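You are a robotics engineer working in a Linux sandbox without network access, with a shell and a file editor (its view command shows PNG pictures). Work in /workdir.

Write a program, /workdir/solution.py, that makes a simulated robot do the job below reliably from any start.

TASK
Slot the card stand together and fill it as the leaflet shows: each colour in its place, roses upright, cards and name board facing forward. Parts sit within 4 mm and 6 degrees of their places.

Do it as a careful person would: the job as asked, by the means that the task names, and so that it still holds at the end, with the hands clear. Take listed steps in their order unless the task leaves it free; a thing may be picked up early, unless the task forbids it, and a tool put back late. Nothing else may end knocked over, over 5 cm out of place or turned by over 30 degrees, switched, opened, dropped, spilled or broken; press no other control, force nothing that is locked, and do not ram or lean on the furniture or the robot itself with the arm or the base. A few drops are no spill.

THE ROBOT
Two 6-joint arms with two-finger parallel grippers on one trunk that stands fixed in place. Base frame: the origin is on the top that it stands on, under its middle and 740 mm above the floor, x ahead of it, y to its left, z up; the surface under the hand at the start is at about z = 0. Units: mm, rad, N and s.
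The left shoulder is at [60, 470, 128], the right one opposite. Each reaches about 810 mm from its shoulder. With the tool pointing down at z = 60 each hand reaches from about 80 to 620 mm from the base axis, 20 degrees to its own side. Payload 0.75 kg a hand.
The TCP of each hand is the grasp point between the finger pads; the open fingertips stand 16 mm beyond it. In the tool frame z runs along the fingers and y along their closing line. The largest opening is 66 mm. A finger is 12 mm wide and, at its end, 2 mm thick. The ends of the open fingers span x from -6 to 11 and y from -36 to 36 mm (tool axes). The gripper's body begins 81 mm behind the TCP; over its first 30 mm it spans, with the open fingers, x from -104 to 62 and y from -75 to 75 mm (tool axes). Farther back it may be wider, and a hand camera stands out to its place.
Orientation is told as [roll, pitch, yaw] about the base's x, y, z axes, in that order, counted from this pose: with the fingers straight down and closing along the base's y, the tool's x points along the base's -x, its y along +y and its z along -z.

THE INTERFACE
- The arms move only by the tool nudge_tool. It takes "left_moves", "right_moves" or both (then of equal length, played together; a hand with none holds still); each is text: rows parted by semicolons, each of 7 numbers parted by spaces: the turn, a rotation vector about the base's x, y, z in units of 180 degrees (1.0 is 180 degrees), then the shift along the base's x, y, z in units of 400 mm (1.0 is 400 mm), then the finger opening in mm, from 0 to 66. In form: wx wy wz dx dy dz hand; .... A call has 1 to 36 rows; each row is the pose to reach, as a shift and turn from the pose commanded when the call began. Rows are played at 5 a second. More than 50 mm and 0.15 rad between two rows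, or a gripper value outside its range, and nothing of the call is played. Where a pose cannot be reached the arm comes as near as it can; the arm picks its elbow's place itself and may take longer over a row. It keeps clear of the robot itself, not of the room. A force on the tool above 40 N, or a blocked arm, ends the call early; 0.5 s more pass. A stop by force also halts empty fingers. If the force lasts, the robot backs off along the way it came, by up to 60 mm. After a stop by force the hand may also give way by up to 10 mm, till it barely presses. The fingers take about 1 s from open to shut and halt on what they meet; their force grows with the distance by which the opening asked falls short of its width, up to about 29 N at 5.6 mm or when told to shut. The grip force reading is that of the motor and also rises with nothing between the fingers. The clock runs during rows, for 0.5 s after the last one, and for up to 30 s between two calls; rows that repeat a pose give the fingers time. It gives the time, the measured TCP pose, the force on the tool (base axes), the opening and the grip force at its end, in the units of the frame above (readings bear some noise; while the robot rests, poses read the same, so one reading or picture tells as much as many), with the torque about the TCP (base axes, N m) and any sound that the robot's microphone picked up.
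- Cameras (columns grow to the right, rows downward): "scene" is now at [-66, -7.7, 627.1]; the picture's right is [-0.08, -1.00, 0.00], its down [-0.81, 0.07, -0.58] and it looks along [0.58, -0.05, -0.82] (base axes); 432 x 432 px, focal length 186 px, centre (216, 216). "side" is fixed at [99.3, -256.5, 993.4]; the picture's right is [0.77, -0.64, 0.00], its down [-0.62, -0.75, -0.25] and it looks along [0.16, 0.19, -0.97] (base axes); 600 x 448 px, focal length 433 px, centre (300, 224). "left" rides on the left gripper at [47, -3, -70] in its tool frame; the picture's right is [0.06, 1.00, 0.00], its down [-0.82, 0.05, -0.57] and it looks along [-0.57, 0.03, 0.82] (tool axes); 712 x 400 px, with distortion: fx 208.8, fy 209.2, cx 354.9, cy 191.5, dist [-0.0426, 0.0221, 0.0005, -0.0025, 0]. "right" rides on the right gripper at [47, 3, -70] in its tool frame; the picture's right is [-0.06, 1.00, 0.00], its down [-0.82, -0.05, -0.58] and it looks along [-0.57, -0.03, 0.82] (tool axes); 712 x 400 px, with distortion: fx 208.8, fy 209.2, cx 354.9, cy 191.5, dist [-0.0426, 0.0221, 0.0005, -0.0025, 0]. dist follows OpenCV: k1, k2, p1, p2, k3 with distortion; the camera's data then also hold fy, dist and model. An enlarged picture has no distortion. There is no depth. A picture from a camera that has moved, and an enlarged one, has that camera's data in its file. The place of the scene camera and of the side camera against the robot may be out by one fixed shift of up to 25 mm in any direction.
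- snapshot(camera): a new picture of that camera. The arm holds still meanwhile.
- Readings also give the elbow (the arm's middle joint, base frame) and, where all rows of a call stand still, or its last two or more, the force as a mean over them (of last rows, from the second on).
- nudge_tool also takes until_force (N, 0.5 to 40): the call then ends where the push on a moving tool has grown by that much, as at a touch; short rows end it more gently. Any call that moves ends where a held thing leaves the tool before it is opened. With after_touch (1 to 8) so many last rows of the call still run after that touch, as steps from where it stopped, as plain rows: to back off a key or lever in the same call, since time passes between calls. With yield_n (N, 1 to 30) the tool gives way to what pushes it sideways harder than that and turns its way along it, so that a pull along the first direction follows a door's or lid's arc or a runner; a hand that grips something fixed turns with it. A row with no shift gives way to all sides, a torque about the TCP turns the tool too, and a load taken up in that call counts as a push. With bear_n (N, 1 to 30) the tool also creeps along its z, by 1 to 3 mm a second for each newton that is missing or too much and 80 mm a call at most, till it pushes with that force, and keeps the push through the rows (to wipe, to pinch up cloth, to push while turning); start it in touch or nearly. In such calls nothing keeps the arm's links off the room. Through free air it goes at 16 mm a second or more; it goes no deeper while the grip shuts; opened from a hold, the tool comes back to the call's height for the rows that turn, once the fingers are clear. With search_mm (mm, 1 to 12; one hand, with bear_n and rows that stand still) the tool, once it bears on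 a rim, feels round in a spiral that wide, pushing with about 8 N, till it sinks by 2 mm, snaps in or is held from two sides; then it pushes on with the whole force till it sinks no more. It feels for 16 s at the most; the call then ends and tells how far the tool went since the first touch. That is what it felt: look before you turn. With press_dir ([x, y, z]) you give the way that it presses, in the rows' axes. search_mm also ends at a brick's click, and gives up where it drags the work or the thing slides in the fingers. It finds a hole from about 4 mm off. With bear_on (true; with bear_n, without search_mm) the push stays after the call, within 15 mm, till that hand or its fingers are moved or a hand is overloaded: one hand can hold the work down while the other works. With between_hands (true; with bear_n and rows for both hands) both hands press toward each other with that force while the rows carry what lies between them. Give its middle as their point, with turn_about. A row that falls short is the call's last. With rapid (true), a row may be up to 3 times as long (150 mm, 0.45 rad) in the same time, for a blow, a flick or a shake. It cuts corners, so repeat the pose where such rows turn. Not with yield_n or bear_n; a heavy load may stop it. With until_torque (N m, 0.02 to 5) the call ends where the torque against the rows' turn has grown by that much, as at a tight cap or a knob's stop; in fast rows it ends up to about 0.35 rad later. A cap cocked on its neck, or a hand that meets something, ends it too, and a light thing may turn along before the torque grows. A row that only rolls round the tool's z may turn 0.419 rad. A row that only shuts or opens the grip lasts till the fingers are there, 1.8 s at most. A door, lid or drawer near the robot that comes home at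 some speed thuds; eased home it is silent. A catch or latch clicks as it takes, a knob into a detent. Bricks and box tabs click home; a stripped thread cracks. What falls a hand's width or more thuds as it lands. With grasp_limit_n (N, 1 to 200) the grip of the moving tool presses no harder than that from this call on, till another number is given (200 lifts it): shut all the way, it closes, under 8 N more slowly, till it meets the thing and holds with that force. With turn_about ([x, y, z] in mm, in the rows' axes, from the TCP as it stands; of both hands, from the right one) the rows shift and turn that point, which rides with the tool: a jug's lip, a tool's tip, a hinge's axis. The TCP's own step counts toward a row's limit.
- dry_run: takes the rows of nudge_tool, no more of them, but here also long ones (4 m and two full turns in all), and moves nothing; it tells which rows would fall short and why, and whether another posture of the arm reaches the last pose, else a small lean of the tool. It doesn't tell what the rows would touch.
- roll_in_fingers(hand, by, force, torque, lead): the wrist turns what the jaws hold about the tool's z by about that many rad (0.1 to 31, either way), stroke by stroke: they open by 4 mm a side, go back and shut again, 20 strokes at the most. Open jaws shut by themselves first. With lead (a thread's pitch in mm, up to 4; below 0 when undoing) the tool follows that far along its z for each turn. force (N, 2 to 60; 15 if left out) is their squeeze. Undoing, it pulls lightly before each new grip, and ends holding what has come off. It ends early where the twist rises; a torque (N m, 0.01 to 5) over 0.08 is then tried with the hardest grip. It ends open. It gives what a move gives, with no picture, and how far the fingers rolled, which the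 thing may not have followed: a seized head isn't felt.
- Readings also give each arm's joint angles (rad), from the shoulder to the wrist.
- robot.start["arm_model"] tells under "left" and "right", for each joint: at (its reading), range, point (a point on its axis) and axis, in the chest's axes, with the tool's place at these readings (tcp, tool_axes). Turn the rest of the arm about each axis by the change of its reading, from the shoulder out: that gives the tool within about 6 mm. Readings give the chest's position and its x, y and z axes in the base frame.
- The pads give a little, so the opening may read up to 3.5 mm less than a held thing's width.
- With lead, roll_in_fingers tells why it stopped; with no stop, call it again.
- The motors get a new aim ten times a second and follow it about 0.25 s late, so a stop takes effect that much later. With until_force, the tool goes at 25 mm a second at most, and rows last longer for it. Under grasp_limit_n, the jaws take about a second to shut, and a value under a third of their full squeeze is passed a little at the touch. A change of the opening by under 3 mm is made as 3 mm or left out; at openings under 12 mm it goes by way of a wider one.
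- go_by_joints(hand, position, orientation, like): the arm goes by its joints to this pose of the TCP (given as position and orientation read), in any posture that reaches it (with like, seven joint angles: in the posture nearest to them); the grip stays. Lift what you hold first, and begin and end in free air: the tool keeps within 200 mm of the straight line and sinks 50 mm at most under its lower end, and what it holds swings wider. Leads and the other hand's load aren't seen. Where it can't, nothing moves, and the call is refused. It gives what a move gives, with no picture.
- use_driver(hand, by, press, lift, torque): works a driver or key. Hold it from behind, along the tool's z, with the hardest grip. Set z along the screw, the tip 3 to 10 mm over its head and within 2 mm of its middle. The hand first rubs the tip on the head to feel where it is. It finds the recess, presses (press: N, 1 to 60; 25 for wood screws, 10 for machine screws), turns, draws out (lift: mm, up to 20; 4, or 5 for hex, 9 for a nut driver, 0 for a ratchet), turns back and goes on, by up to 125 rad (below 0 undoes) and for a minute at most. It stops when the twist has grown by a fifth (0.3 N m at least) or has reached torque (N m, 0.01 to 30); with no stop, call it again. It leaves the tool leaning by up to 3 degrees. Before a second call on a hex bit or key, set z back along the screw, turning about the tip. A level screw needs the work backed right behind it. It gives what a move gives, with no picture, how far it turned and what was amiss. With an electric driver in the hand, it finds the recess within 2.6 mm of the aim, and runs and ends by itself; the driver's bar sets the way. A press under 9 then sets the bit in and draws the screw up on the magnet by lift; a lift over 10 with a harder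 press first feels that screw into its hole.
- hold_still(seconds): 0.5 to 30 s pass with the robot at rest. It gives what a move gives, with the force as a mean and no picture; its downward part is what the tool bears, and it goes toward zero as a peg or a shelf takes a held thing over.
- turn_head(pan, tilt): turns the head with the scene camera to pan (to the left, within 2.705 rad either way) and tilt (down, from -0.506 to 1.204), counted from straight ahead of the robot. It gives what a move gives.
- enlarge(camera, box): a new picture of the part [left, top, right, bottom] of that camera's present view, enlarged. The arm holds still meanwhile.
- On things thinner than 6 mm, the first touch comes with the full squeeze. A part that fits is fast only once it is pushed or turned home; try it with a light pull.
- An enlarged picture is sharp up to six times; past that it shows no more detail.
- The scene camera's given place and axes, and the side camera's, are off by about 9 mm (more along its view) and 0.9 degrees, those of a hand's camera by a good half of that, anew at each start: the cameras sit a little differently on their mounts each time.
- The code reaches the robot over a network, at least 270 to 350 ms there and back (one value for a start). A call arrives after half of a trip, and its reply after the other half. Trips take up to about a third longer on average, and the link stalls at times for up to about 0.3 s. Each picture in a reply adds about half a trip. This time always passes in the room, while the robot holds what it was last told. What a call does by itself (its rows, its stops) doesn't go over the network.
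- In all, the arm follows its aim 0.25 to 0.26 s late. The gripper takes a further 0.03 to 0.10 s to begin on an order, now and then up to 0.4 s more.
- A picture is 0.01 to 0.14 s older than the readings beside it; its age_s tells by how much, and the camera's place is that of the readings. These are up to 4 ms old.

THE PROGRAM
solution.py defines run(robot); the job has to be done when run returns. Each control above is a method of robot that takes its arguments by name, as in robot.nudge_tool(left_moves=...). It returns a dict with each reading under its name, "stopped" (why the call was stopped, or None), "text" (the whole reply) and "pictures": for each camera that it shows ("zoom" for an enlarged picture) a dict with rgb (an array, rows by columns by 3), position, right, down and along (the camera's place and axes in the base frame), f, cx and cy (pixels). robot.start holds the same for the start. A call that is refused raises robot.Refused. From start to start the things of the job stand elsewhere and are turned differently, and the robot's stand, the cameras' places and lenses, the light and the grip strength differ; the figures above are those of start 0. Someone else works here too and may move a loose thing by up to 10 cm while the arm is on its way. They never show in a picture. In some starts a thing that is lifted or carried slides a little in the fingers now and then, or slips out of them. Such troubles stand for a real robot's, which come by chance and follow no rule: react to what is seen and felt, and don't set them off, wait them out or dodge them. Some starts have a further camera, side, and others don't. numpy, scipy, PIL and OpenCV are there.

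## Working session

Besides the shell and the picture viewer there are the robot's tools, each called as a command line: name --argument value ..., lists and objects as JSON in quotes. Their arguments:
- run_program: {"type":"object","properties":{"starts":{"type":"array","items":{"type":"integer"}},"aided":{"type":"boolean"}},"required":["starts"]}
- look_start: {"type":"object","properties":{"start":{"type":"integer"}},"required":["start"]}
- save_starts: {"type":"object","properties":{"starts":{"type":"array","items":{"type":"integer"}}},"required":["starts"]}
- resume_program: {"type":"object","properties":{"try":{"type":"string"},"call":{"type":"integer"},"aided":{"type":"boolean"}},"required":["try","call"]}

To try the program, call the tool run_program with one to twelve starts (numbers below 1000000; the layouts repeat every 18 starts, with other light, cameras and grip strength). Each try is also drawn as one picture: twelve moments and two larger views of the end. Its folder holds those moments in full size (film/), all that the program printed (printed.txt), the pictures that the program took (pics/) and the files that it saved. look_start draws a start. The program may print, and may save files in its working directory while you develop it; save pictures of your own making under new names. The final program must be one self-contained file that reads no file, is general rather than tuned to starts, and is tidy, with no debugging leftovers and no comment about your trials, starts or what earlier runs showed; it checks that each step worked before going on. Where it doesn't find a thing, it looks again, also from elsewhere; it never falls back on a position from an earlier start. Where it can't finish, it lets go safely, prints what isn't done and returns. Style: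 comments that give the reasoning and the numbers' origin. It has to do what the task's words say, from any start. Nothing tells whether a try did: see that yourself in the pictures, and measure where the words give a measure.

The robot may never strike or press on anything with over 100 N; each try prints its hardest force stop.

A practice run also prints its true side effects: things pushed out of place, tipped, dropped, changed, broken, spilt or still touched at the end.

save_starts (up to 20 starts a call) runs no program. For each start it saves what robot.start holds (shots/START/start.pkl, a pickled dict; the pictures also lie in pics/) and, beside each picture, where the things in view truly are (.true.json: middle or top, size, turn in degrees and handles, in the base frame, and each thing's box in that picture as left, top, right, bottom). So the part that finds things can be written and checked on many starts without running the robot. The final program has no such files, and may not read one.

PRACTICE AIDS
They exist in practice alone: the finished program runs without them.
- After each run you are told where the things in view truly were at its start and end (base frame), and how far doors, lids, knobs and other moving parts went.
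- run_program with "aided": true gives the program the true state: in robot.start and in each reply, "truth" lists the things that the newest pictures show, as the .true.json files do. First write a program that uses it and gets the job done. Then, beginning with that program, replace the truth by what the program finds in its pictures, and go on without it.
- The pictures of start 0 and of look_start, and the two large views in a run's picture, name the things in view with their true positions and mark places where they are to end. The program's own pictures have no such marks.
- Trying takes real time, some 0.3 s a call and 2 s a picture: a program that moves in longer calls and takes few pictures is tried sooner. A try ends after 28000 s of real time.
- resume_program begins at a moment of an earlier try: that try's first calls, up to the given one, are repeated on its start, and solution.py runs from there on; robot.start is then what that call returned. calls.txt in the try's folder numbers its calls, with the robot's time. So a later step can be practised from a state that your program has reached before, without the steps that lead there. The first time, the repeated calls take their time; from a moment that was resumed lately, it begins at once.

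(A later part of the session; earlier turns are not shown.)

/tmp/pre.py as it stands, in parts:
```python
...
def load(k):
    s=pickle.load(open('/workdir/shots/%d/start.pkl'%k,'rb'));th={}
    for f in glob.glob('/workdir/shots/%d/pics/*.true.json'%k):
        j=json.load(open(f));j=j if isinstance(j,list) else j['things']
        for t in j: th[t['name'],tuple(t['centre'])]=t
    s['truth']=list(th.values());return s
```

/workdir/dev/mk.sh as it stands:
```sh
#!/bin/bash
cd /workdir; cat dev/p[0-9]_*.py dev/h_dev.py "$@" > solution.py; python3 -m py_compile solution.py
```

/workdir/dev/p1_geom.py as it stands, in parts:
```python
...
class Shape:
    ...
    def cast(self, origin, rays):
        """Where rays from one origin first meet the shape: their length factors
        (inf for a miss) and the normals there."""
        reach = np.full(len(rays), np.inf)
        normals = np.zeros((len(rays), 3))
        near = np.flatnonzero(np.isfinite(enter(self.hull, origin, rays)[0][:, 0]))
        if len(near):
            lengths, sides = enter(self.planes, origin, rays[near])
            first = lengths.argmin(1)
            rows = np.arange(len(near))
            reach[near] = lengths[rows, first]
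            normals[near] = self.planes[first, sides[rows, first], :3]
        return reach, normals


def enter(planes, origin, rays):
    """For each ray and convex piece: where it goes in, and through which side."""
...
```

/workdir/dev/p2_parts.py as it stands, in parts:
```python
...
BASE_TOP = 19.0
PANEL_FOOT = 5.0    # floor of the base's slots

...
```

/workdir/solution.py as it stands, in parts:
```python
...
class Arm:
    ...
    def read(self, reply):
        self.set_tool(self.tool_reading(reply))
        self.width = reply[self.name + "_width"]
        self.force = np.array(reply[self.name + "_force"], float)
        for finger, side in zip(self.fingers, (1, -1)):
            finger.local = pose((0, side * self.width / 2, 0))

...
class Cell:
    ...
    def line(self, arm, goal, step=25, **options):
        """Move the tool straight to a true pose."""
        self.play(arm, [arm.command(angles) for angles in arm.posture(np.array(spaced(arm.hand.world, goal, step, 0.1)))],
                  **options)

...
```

View /workdir/pics/a.png

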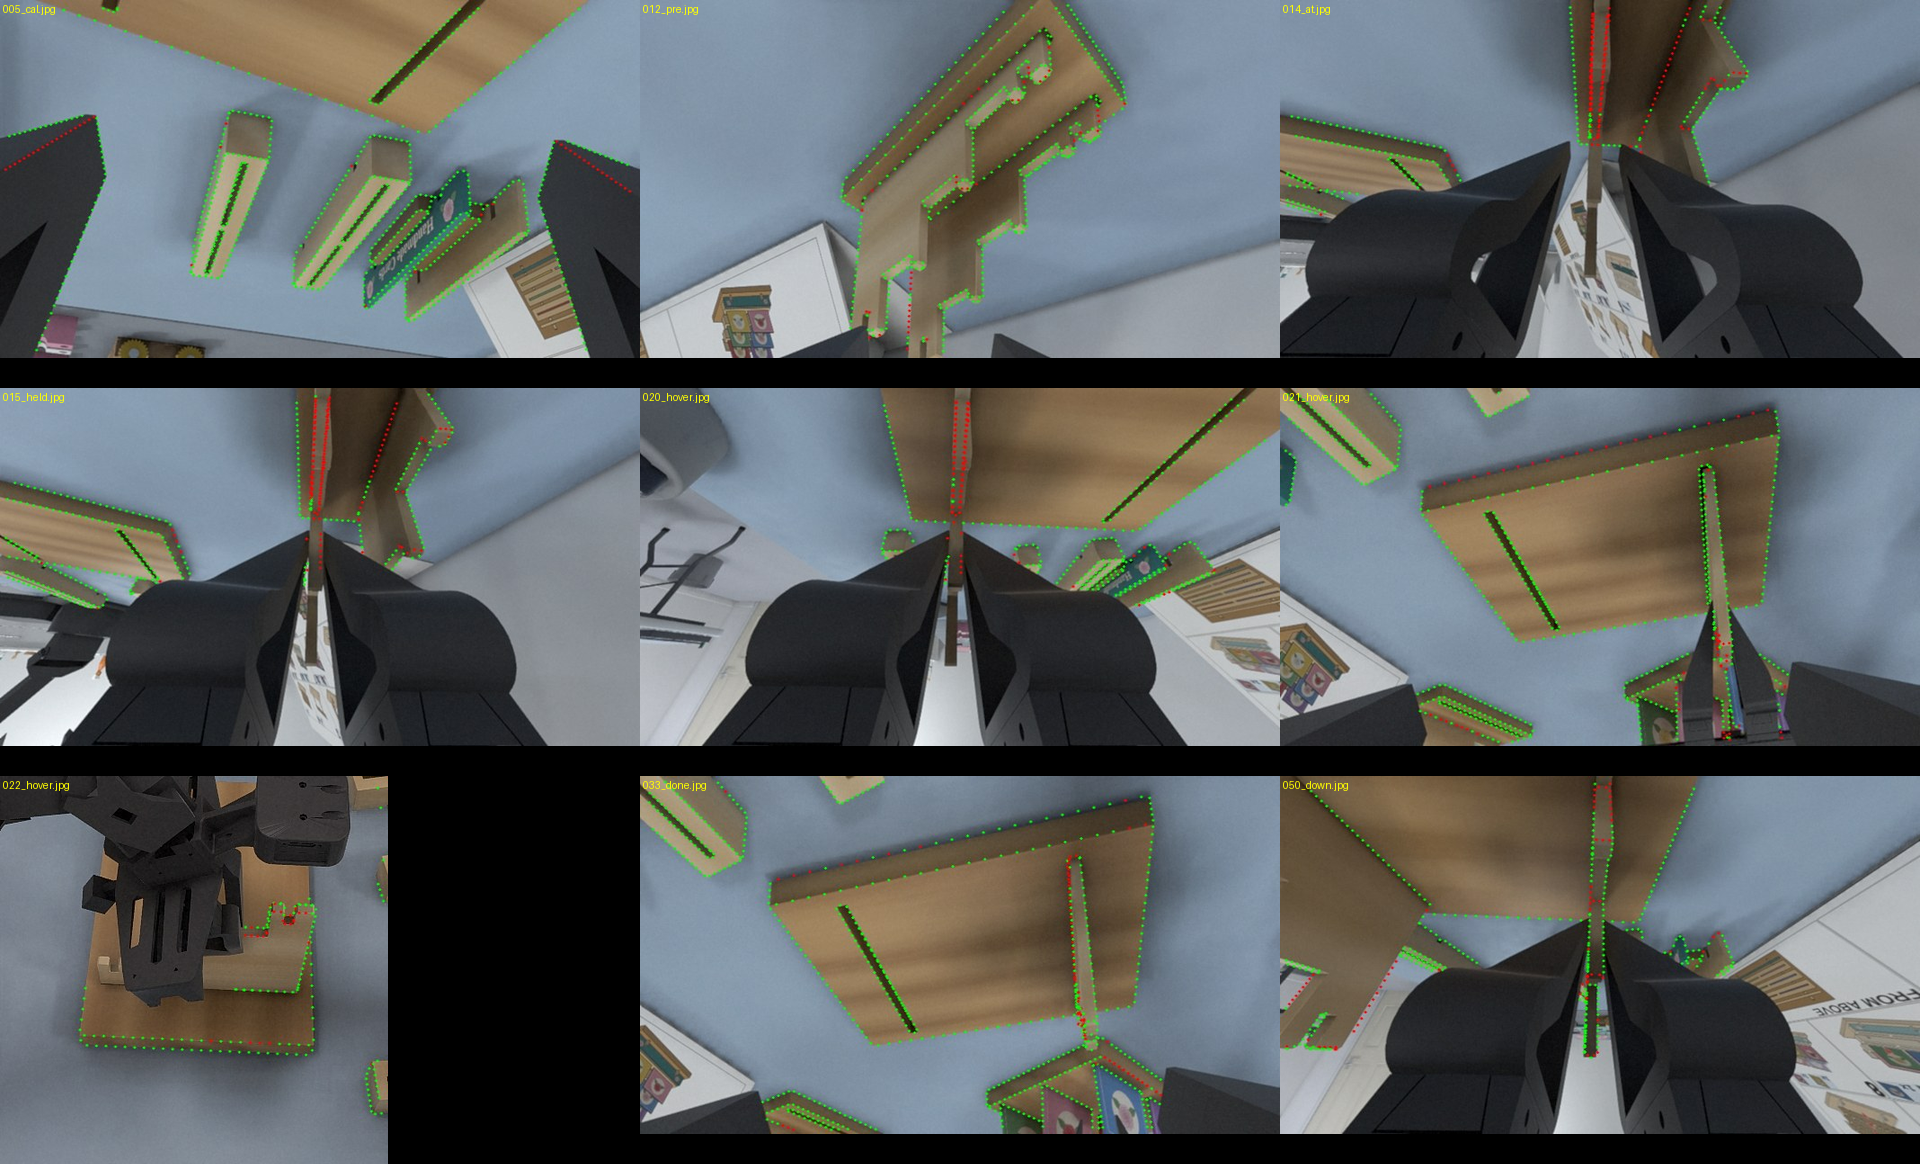

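```bash
cd /workdir && python3 - <<'E'
s=open('dev/p1_geom.py').read()
s=s.replace("""        near = np.flatnonzero(np.isfinite(enter(self.hull, origin, rays)[0][:, 0]))
""","""        within = ((origin >= self.low) & (origin <= self.high)).all()
        near = np.flatnonzero(np.isfinite(enter(self.hull, origin, rays)[0][:, 0]) | within)
""")
open('dev/p1_geom.py','w').write(s)
s=open('dev/p2_parts.py').read()
s=s.replace("PANEL_FOOT = 5.0 ","PANEL_FOOT = 6.0 ")
open('dev/p2_parts.py','w').write(s)
E
python3 - <<'E'
import cv2,numpy as np,json
ims=[]
for k in range(18):
    im=cv2.imread('/workdir/shots/%d/pics/000_scene.png'%k);j=json.load(open('/workdir/shots/%d/pics/000_scene.json'%k))
    X,Y=np.meshgrid(np.arange(800,-150,-3.),np.arange(600,-600,-3.),indexing='ij');P=np.stack([X,Y,0*X],-1)-j['position']
    z=P@j['along'];o=cv2.remap(im,(P@j['right']/z*j['f']+j['cx']-.5).astype('f4'),(P@j['down']/z*j['f']+j['cy']-.5).astype('f4'),cv2.INTER_LINEAR)
    for x in(600,0): cv2.line(o,(0,(800-x)//3),(400,(800-x)//3),(0,255,255))
    cv2.putText(o,str(k),(5,15),0,.6,(0,0,255),2);ims.append(o)
ims+=[0*o,0*o];cv2.imwrite('/workdir/pics/a.png',np.vstack([np.hstack(ims[i:i+5]) for i in range(0,20,5)]))
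E
```

```text
(no output)
```

View /workdir/pics/a.png

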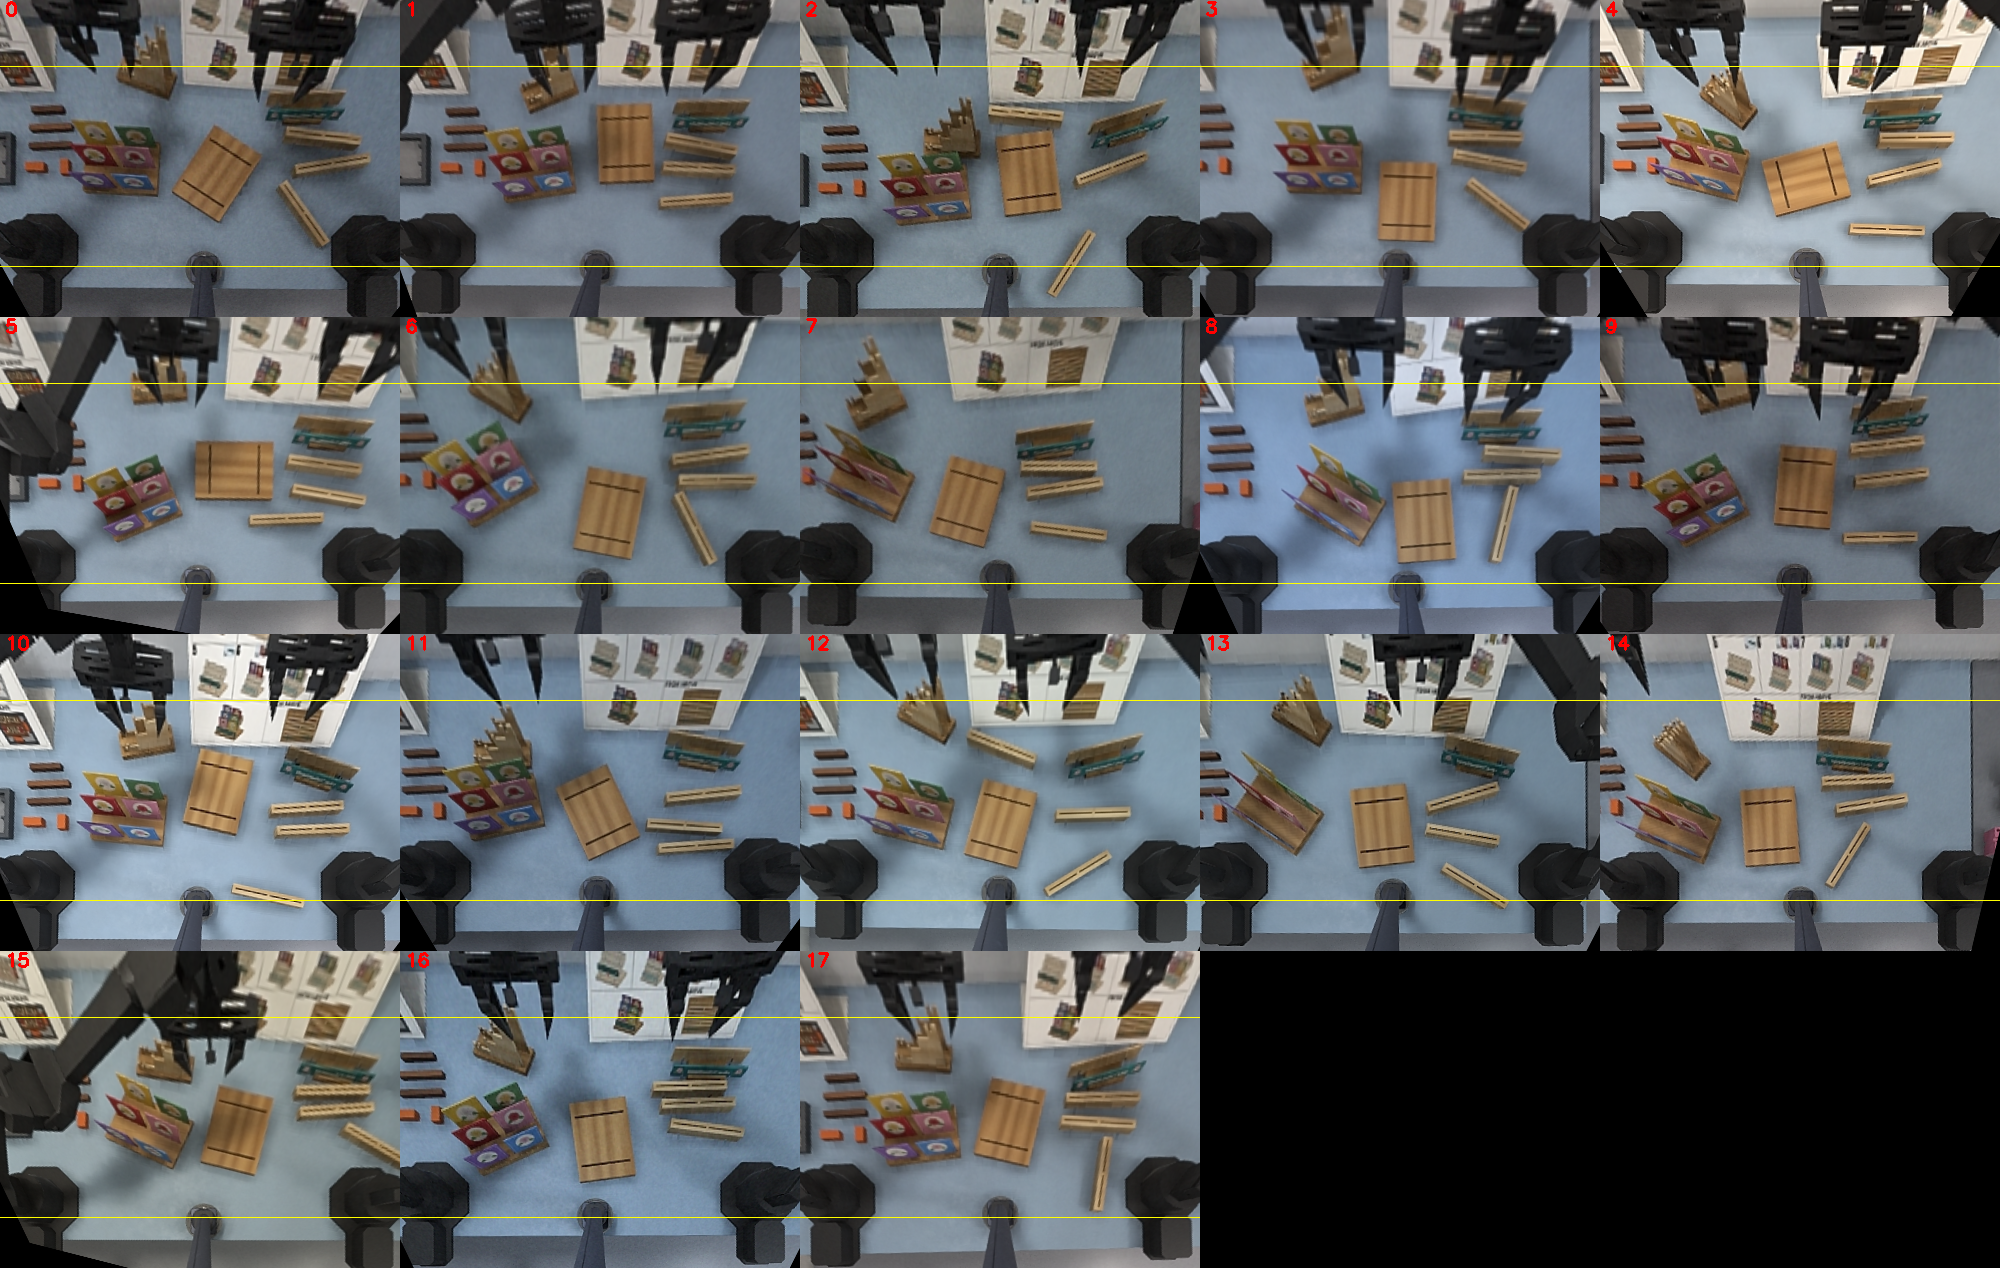

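```bash
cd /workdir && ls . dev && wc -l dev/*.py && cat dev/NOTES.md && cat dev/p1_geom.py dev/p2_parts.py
```

```text
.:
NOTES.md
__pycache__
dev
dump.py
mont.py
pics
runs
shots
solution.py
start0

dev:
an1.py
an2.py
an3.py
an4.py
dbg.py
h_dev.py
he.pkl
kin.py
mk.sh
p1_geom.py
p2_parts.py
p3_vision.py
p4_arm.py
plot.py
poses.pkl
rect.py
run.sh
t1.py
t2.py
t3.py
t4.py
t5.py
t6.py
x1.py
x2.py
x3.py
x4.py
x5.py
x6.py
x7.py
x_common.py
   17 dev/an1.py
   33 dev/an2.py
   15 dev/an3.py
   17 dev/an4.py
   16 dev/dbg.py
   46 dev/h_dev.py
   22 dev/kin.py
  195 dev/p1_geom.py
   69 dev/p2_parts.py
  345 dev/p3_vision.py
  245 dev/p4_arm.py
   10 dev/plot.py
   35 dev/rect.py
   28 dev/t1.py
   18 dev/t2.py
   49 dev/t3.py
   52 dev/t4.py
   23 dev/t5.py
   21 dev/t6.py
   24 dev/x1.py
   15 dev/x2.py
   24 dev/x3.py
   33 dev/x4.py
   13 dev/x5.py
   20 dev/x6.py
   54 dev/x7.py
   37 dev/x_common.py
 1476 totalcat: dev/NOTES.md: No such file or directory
```

```bash
cd /workdir && cat dev/p3_vision.py
```

```text
# ----------------------------------------------------------------------------
# Vision: the known shapes are fitted to the edges in the pictures. Cameras, hands
# and parts are frames in one tree, with one joint covariance (a Kalman filter).
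# ----------------------------------------------------------------------------

def spread(mm, degrees):
    """Standard deviations of a pose: one number or three for each half."""
    return np.r_[np.broadcast_to(mm, 3), np.broadcast_to(degrees, 3) * DEG]


class Frame:
    def __init__(self, name, parent, local, shape=None, colour=BLACK):
        self.name, self.parent, self.local = name, parent, local
        self.shape, self.colour = shape, np.array(colour, float)
        self.free = []      # which of its three shifts and three turns are unknowns
        self.slot = None    # their rows of the covariance

    @property
    def world(self):
        return self.local if self.parent is None else self.parent.world @ self.local

    def chain(self):
        return [self] + ([] if self.parent is None else self.parent.chain())


class View:
    """An enlarged picture (these have no distortion) and the frame of its camera."""

    def __init__(self, picture, camera):
        self.camera = camera
        self.rgb = picture["rgb"]
        self.image = cv2.GaussianBlur(self.rgb.astype(np.float32), (0, 0), 0.7)
        self.size = np.array(self.rgb.shape[1::-1])
        self.focal = np.array([picture["f"], picture.get("fy", picture["f"])], float)
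        self.centre = np.array([picture["cx"], picture["cy"]]) - 0.5    # pixel centres at whole numbers

    def project(self, points):
        """Pixels of points that are given in the camera's frame."""
        return points[..., :2] / np.maximum(points[..., 2:], 1e-3) * self.focal + self.centre

    def rays(self, pixels):
        return np.c_[(pixels - self.centre) / self.focal, np.ones(len(pixels))]

    def inside(self, pixels, margin=3):
        return ((pixels >= margin) & (pixels < self.size - 1 - margin)).all(-1)

    def colours(self, pixels):
        grid = pixels.reshape(len(pixels), -1, 2).astype(np.float32)
        out = cv2.remap(self.image, grid, None, cv2.INTER_LINEAR, borderMode=cv2.BORDER_REPLICATE)
        return out.reshape(pixels.shape[:-1] + (3,))


def tones(rgb):
    """Log colours with brightness played down, since shadows change it and leave the hue."""
    logs = np.log(rgb + 12)
    return logs - 0.7 * logs.mean(-1, keepdims=True)


class Samples:
    """Points on visible edges, as arrays with one row for each."""

    def __init__(self, **arrays):
        self.__dict__.update(arrays)

    def __len__(self):
        return len(self.pixel)

    def __getitem__(self, rows):
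        return Samples(**{key: value[rows] for key, value in self.__dict__.items()})


class Model:
    """All frames, how well each is known, and the fit to pictures."""

    def __init__(self):
        self.frames = []
        self.covariance = np.zeros((0, 0))
        self.random = np.random.default_rng(0)

    def add(self, frame, sigma=None, free=range(6)):
        self.frames.append(frame)
        if sigma is not None:
            count = len(self.covariance)
            frame.free, frame.slot = list(free), slice(count, count + len(free))
            self.covariance = np.pad(self.covariance, (0, len(free)))
            self.loosen(frame, sigma)
        return frame

    def loosen(self, frame, sigma):
        self.covariance[frame.slot, frame.slot] += np.diag(sigma[frame.free] ** 2)

    def fade(self, frame, keep, sigma):
        """Let a frame's offset from its parent partly die away, and a new one arise."""
        frame.local = between(np.eye(4), frame.local, keep)
        self.covariance[frame.slot] *= keep
        self.covariance[:, frame.slot] *= keep
        self.loosen(frame, sigma * np.sqrt(1 - keep ** 2))

    def reset(self, frame, parent, local, sigma):
        """Hang a frame anew, forgetting what was known of it."""
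        frame.parent, frame.local = parent, local
        self.covariance[frame.slot] = 0
        self.covariance[:, frame.slot] = 0
        self.loosen(frame, sigma)

    def state(self):
        return [(frame, frame.parent, frame.local) for frame in self.frames], self.covariance.copy()

    def restore(self, state):
        for frame, parent, local in state[0]:
            frame.parent, frame.local = parent, local
        self.covariance = state[1].copy()

    def displace(self, state, change):
        for frame, _, local in state[0]:
            if frame.slot is not None:
                step = np.zeros(6)
                step[frame.free] = change[frame.slot]
                frame.local = local @ pose(step[:3], step[3:])

    def motion(self, frame, observer):
        """How the unknowns move a frame against an observer: 6 rows (shift of the
        observer's origin and turn, in its axes) by one column for each unknown."""
        out = np.zeros((6, len(self.covariance)))
        to_observer = inv(observer.world)
        for sign, chain in ((1, frame.chain()), (-1, observer.chain())):
            for link in chain:
                if link.slot is not None:
                    seen = to_observer @ link.world
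                    out[:, link.slot] += sign * adjoint(seen)[:, link.free]
        return out

    def doubt(self, frame, other):
        """Standard deviations of a frame's pose against another, in its own axes."""
        rows = self.motion(other, frame)
        return np.sqrt(np.diag(rows @ self.covariance @ rows.T))

    def trace(self, view, rays):
        """Depth and expected colour along rays of a view."""
        camera = view.camera.world
        depth = np.full(len(rays), np.inf)
        colour = np.tile(TABLE, (len(rays), 1))
        for body in self.frames:
            if body.shape is None:
                continue
            placed = body.world
            local = inv(placed) @ camera
            directions = rays @ local[:3, :3].T
            reach, normals = body.shape.cast(local[:3, 3], directions)
            hit = np.flatnonzero(reach < depth)
            if len(hit):
                depth[hit] = reach[hit]
                # The light comes from above: upright faces have about 0.62 of a top's brightness.
                shade = 0.62 + 0.38 * np.clip(normals[hit] @ placed[2, :3], -0.5, 1)
                points = local[:3, 3] + reach[hit, None] * directions[hit] + 0.05 * normals[hit]
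                for hollow in body.shape.hollows:
                    within = ((points > hollow[:, 0]) & (points < hollow[:, 1])).all(1)
                    shade[within & (points[:, 2] < body.shape.high[2])] = 0.3
                colour[hit] = shade[:, None] * body.colour
        return depth, colour

    def samples(self, view, bodies, spacing=7.0, most=12):
        """Points on the edges of the bodies that this view should show."""
        to_camera = inv(view.camera.world)
        found = []
        for index, body in enumerate(bodies):
            edges = apply(to_camera @ body.world, body.shape.edges)
            # Spread the points evenly over the stretch of each edge that is in the picture.
            shares = np.linspace(0, 1, 33)
            dense = edges[:, :1] + shares[:, None] * (edges[:, 1:] - edges[:, :1])
            pixels = view.project(dense)
            shown = view.inside(pixels) & (dense[..., 2] > 15)
            first, last = shown.argmax(1), 32 - shown[:, ::-1].argmax(1)
            rows = np.arange(len(edges))
            a, b = dense[rows, first], dense[rows, last]
            line = pixels[rows, last] - pixels[rows, first]
            length = np.linalg.norm(line, axis=1) * shown.any(1)
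            counts = np.where(length < 5, 0, np.clip(length / spacing, 1, most)).astype(int)
            edge = np.repeat(rows, counts)
            share = (np.arange(len(edge)) - np.repeat(counts.cumsum() - counts, counts) + 0.5) / counts[edge]
            share = share * a[edge, 2] / (share * a[edge, 2] + (1 - share) * b[edge, 2])
            found.append((a[edge] + share[:, None] * (b - a)[edge], unit(line[edge]), np.full(len(edge), index),
                          np.clip(length[edge] / counts[edge] * 0.3, 1, 4), counts[edge]))
        point, along, owner, stretch, count = (np.concatenate(column) for column in zip(*found))
        normal = along[:, ::-1] * [-1, 1]
        out = Samples(point=point, pixel=view.project(point), normal=normal, owner=owner, stretch=stretch,
                      weight=np.minimum(1, np.sqrt(3 / count)))
        if not len(out):
            return out
        out = out[self.trace(view, view.rays(out.pixel))[0] > out.point[:, 2] - 0.7]
        if not len(out):
            return out
        sides = self.trace(view, view.rays(np.r_[out.pixel + 1.5 * out.normal, out.pixel - 1.5 * out.normal]))
        ahead, behind = np.split(sides[1], 2)
        out.contrast = tones(ahead) - tones(behind)
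        # Where both sides have the same colour there may be no edge to see.
        return out[np.linalg.norm(out.contrast, axis=1) > 0.06]

    def jacobian(self, view, bodies, samples):
        """Pixels by which each unknown moves each sample across its edge."""
        scaled = samples.normal * view.focal / samples.point[:, 2:]
        gradient = np.c_[scaled, -(scaled * samples.point[:, :2]).sum(1) / samples.point[:, 2]]
        lever = np.c_[gradient, np.cross(samples.point, gradient)]
        out = np.zeros((len(samples), len(self.covariance)))
        for index in np.unique(samples.owner):
            rows = samples.owner == index
            out[rows] = lever[rows] @ self.motion(bodies[index], view.camera)
        return out

    def fit(self, views, bodies, groups=None):
        """Fit to views taken with nothing moved in between. Groups of bodies are
        searched for in turn, each narrowing the search for the next; then all are
        polished together. Gives {body: (share of its samples that match, their number)}."""
        state = self.state()
        prior = self.covariance
        change = np.zeros(len(prior))
        evidence = {}

        def posterior(items):
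            information = sum((item[0] for item in items), 0 * prior)
            covariance = np.linalg.solve(np.eye(len(prior)) + prior @ information, prior)
            covariance = (covariance + covariance.T) / 2
            return covariance @ sum((item[1] for item in items), 0 * change), covariance

        def solve():
            change[:], self.covariance = posterior(evidence.values())
            self.displace(state, change)

        def gather(view, group, samples, rows, offset, weight):
            for index, body in enumerate(group):
                weighted = rows.T * (weight * (samples.owner == index))
                evidence[view, body] = weighted @ rows, weighted @ (offset + rows @ change)

        for view in views:
            for group in groups or [bodies]:
                for _ in range(3):
                    samples = self.samples(view, group)
                    if len(samples) < 6:
                        break
                    rows = self.jacobian(view, group, samples)
                    mean, known = posterior([item for (seen, body), item in evidence.items()
                                             if seen is not view or body not in group])
                    offset, weight = search(view, samples, rows, mean - change, known, self.random)
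                    before = change.copy()
                    gather(view, group, samples, rows, offset, weight)
                    solve()
                    if np.percentile(abs(rows @ (change - before)), 90) < 4:
                        break
        for tolerance in (1.6, 1.0):
            quality = {body: np.zeros(2) for body in bodies}
            for view in views:
                samples = self.samples(view, bodies)
                if not len(samples):
                    continue
                places, strengths = edge_candidates(view, samples, 5)
                offset, match = nearest(places, strengths, np.zeros(len(samples)), tolerance)
                gather(view, bodies, samples, self.jacobian(view, bodies, samples), offset,
                       match * samples.weight / EDGE_NOISE ** 2)
                for index, body in enumerate(bodies):
                    rows = samples.owner == index
                    quality[body] += (match[rows] > 0.2).sum(), rows.sum()
            solve()
        return {body: (hits / max(count, 1), int(count)) for body, (hits, count) in quality.items()}


EDGE_NOISE = 0.8    # px; more than one sample scatters by, since neighbours err alike


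def edge_candidates(view, samples, reach, keep=6):
    """Colour steps across each sample's edge, within reach pixels: where they are,
    and how well (0 to 1) each suits the step that is expected there."""
    steps = np.arange(-reach - 3, reach + 4)
    along = samples.normal[:, ::-1] * [1, -1] * samples.stretch[:, None]
    pixels = samples.pixel[:, None] + steps[:, None] * samples.normal[:, None]
    profile = sum(view.colours(pixels + k * along[:, None]) for k in (-1, -0.5, 0, 0.5, 1)) / 5
    slope = np.linalg.norm(profile[:, 2:] - profile[:, :-2], axis=2)
    left, middle, right = slope[:, 1:-3], slope[:, 2:-2], slope[:, 3:-1]
    peak = (middle >= left) & (middle > right) & view.inside(pixels[:, 3:-3], 2)
    places = steps[3:-3] + 0.5 * (right - left) / np.maximum(2 * middle - left - right, 1e-6) * peak
    shades = tones(profile)
    step = shades[:, 5:-1] - shades[:, 1:-5]
    agreement = (unit(step) * unit(samples.contrast)[:, None]).sum(2)
    # Steps under about 6 grey levels are grain, of the wood or of the camera.
    strengths = peak * middle ** 2 / (middle ** 2 + 80) * np.clip(0.35 + 0.85 * agreement, 0.03, 1)
    best = np.argsort(-strengths, axis=1)[:, :keep]
    return np.take_along_axis(places, best, 1), np.take_along_axis(strengths, best, 1)


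def nearest(places, strengths, expected, tolerance):
    """For each sample the candidate that best suits the expected place, and how well."""
    misses = (places - expected[..., None]) / np.expand_dims(tolerance, -1)
    matches = strengths / (1 + misses ** 2 / 2) ** 2
    best = matches.argmax(-1)[..., None]
    return (np.take_along_axis(np.broadcast_to(places, matches.shape), best, -1)[..., 0],
            np.take_along_axis(matches, best, -1)[..., 0])


def search(view, samples, rows, mean, covariance, random, crowd=160):
    """Tell which picture edge belongs to which sample where the pose is too
    uncertain to take the nearest. Many guesses each tie a few random samples to
    edges; the guess that explains most of the other samples wins."""
    used = np.flatnonzero(abs(rows).max(0) > 0)
    sizes, axes = np.linalg.eigh(covariance[np.ix_(used, used)])
    full = rows[:, used] @ (axes * np.sqrt(np.maximum(sizes, 0)))
    sizes, axes = np.linalg.eigh(full.T @ full)
    count = int(np.clip((sizes > 0.1 * len(rows)).sum(), 1, 12))
    modes = full @ axes[:, -count:]
    centre = rows @ mean
    sigma = np.linalg.norm(full, axis=1)
    noise = np.sqrt(0.8 + np.maximum(sigma ** 2 - (modes ** 2).sum(1), 0))
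    reach = int(np.clip(np.percentile(abs(centre) + 3 * sigma, 90), 5, 60))
    places, strengths = edge_candidates(view, samples, reach, keep=4 + reach // 6)
    places = places - centre[:, None]
    guesses = np.zeros((crowd, count))
    doubts = np.tile(np.eye(count), (crowd, 1, 1))
    judges = random.permutation(len(rows))[:200]

    def scores(guesses, tolerance, rows):
        match = nearest(places[rows], strengths[rows], guesses @ modes[rows].T, tolerance * noise[rows])[1]
        return match @ samples.weight[rows] * len(modes) / len(match.T) - 0.7 * (guesses ** 2).sum(1)

    for stage in range(3 if reach > 8 else 1):
        for _ in range(count + 2):
            pick = random.choice(len(rows), crowd, p=samples.weight / samples.weight.sum())
            gain = np.einsum("hij,hj->hi", doubts, modes[pick])
            variance = (gain * modes[pick]).sum(1) + noise[pick] ** 2
            misses = places[pick] - (guesses * modes[pick]).sum(1)[:, None]
            odds = strengths[pick] ** 2 * np.exp(-misses ** 2 / (2 * variance[:, None]))
            choice = (np.c_[odds, np.full(crowd, 0.04)] / random.exponential(size=(crowd, odds.shape[1] + 1))).argmax(1)
            tied = choice < odds.shape[1]
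            share = gain * (tied / variance)[:, None]
            guesses += share * misses[np.arange(crowd), choice * tied, None]
            doubts -= share[:, :, None] * gain[:, None]
        best = np.argsort(-scores(guesses, (2.5, 1.8, 1.4)[stage], judges))[:crowd // 4]
        guesses, doubts = np.tile(guesses[best], (4, 1)), np.tile(doubts[best], (4, 1, 1))
    guesses = np.r_[guesses[:12], np.zeros((1, count))]
    for tolerance in (2.0, 1.5, 1.2):
        offset, match = nearest(places, strengths, guesses @ modes.T, tolerance * noise)
        weighted = modes.T * (match * samples.weight / noise ** 2)[:, None]
        guesses = np.linalg.solve(weighted @ modes + np.eye(count), weighted @ offset[..., None])[..., 0]
    winner = guesses[scores(guesses, 1.0, slice(None)).argmax()]
    offset, match = nearest(places, strengths, modes @ winner, 1.2 * noise)
    return offset + centre, match * samples.weight / (1.5 * noise) ** 2
```

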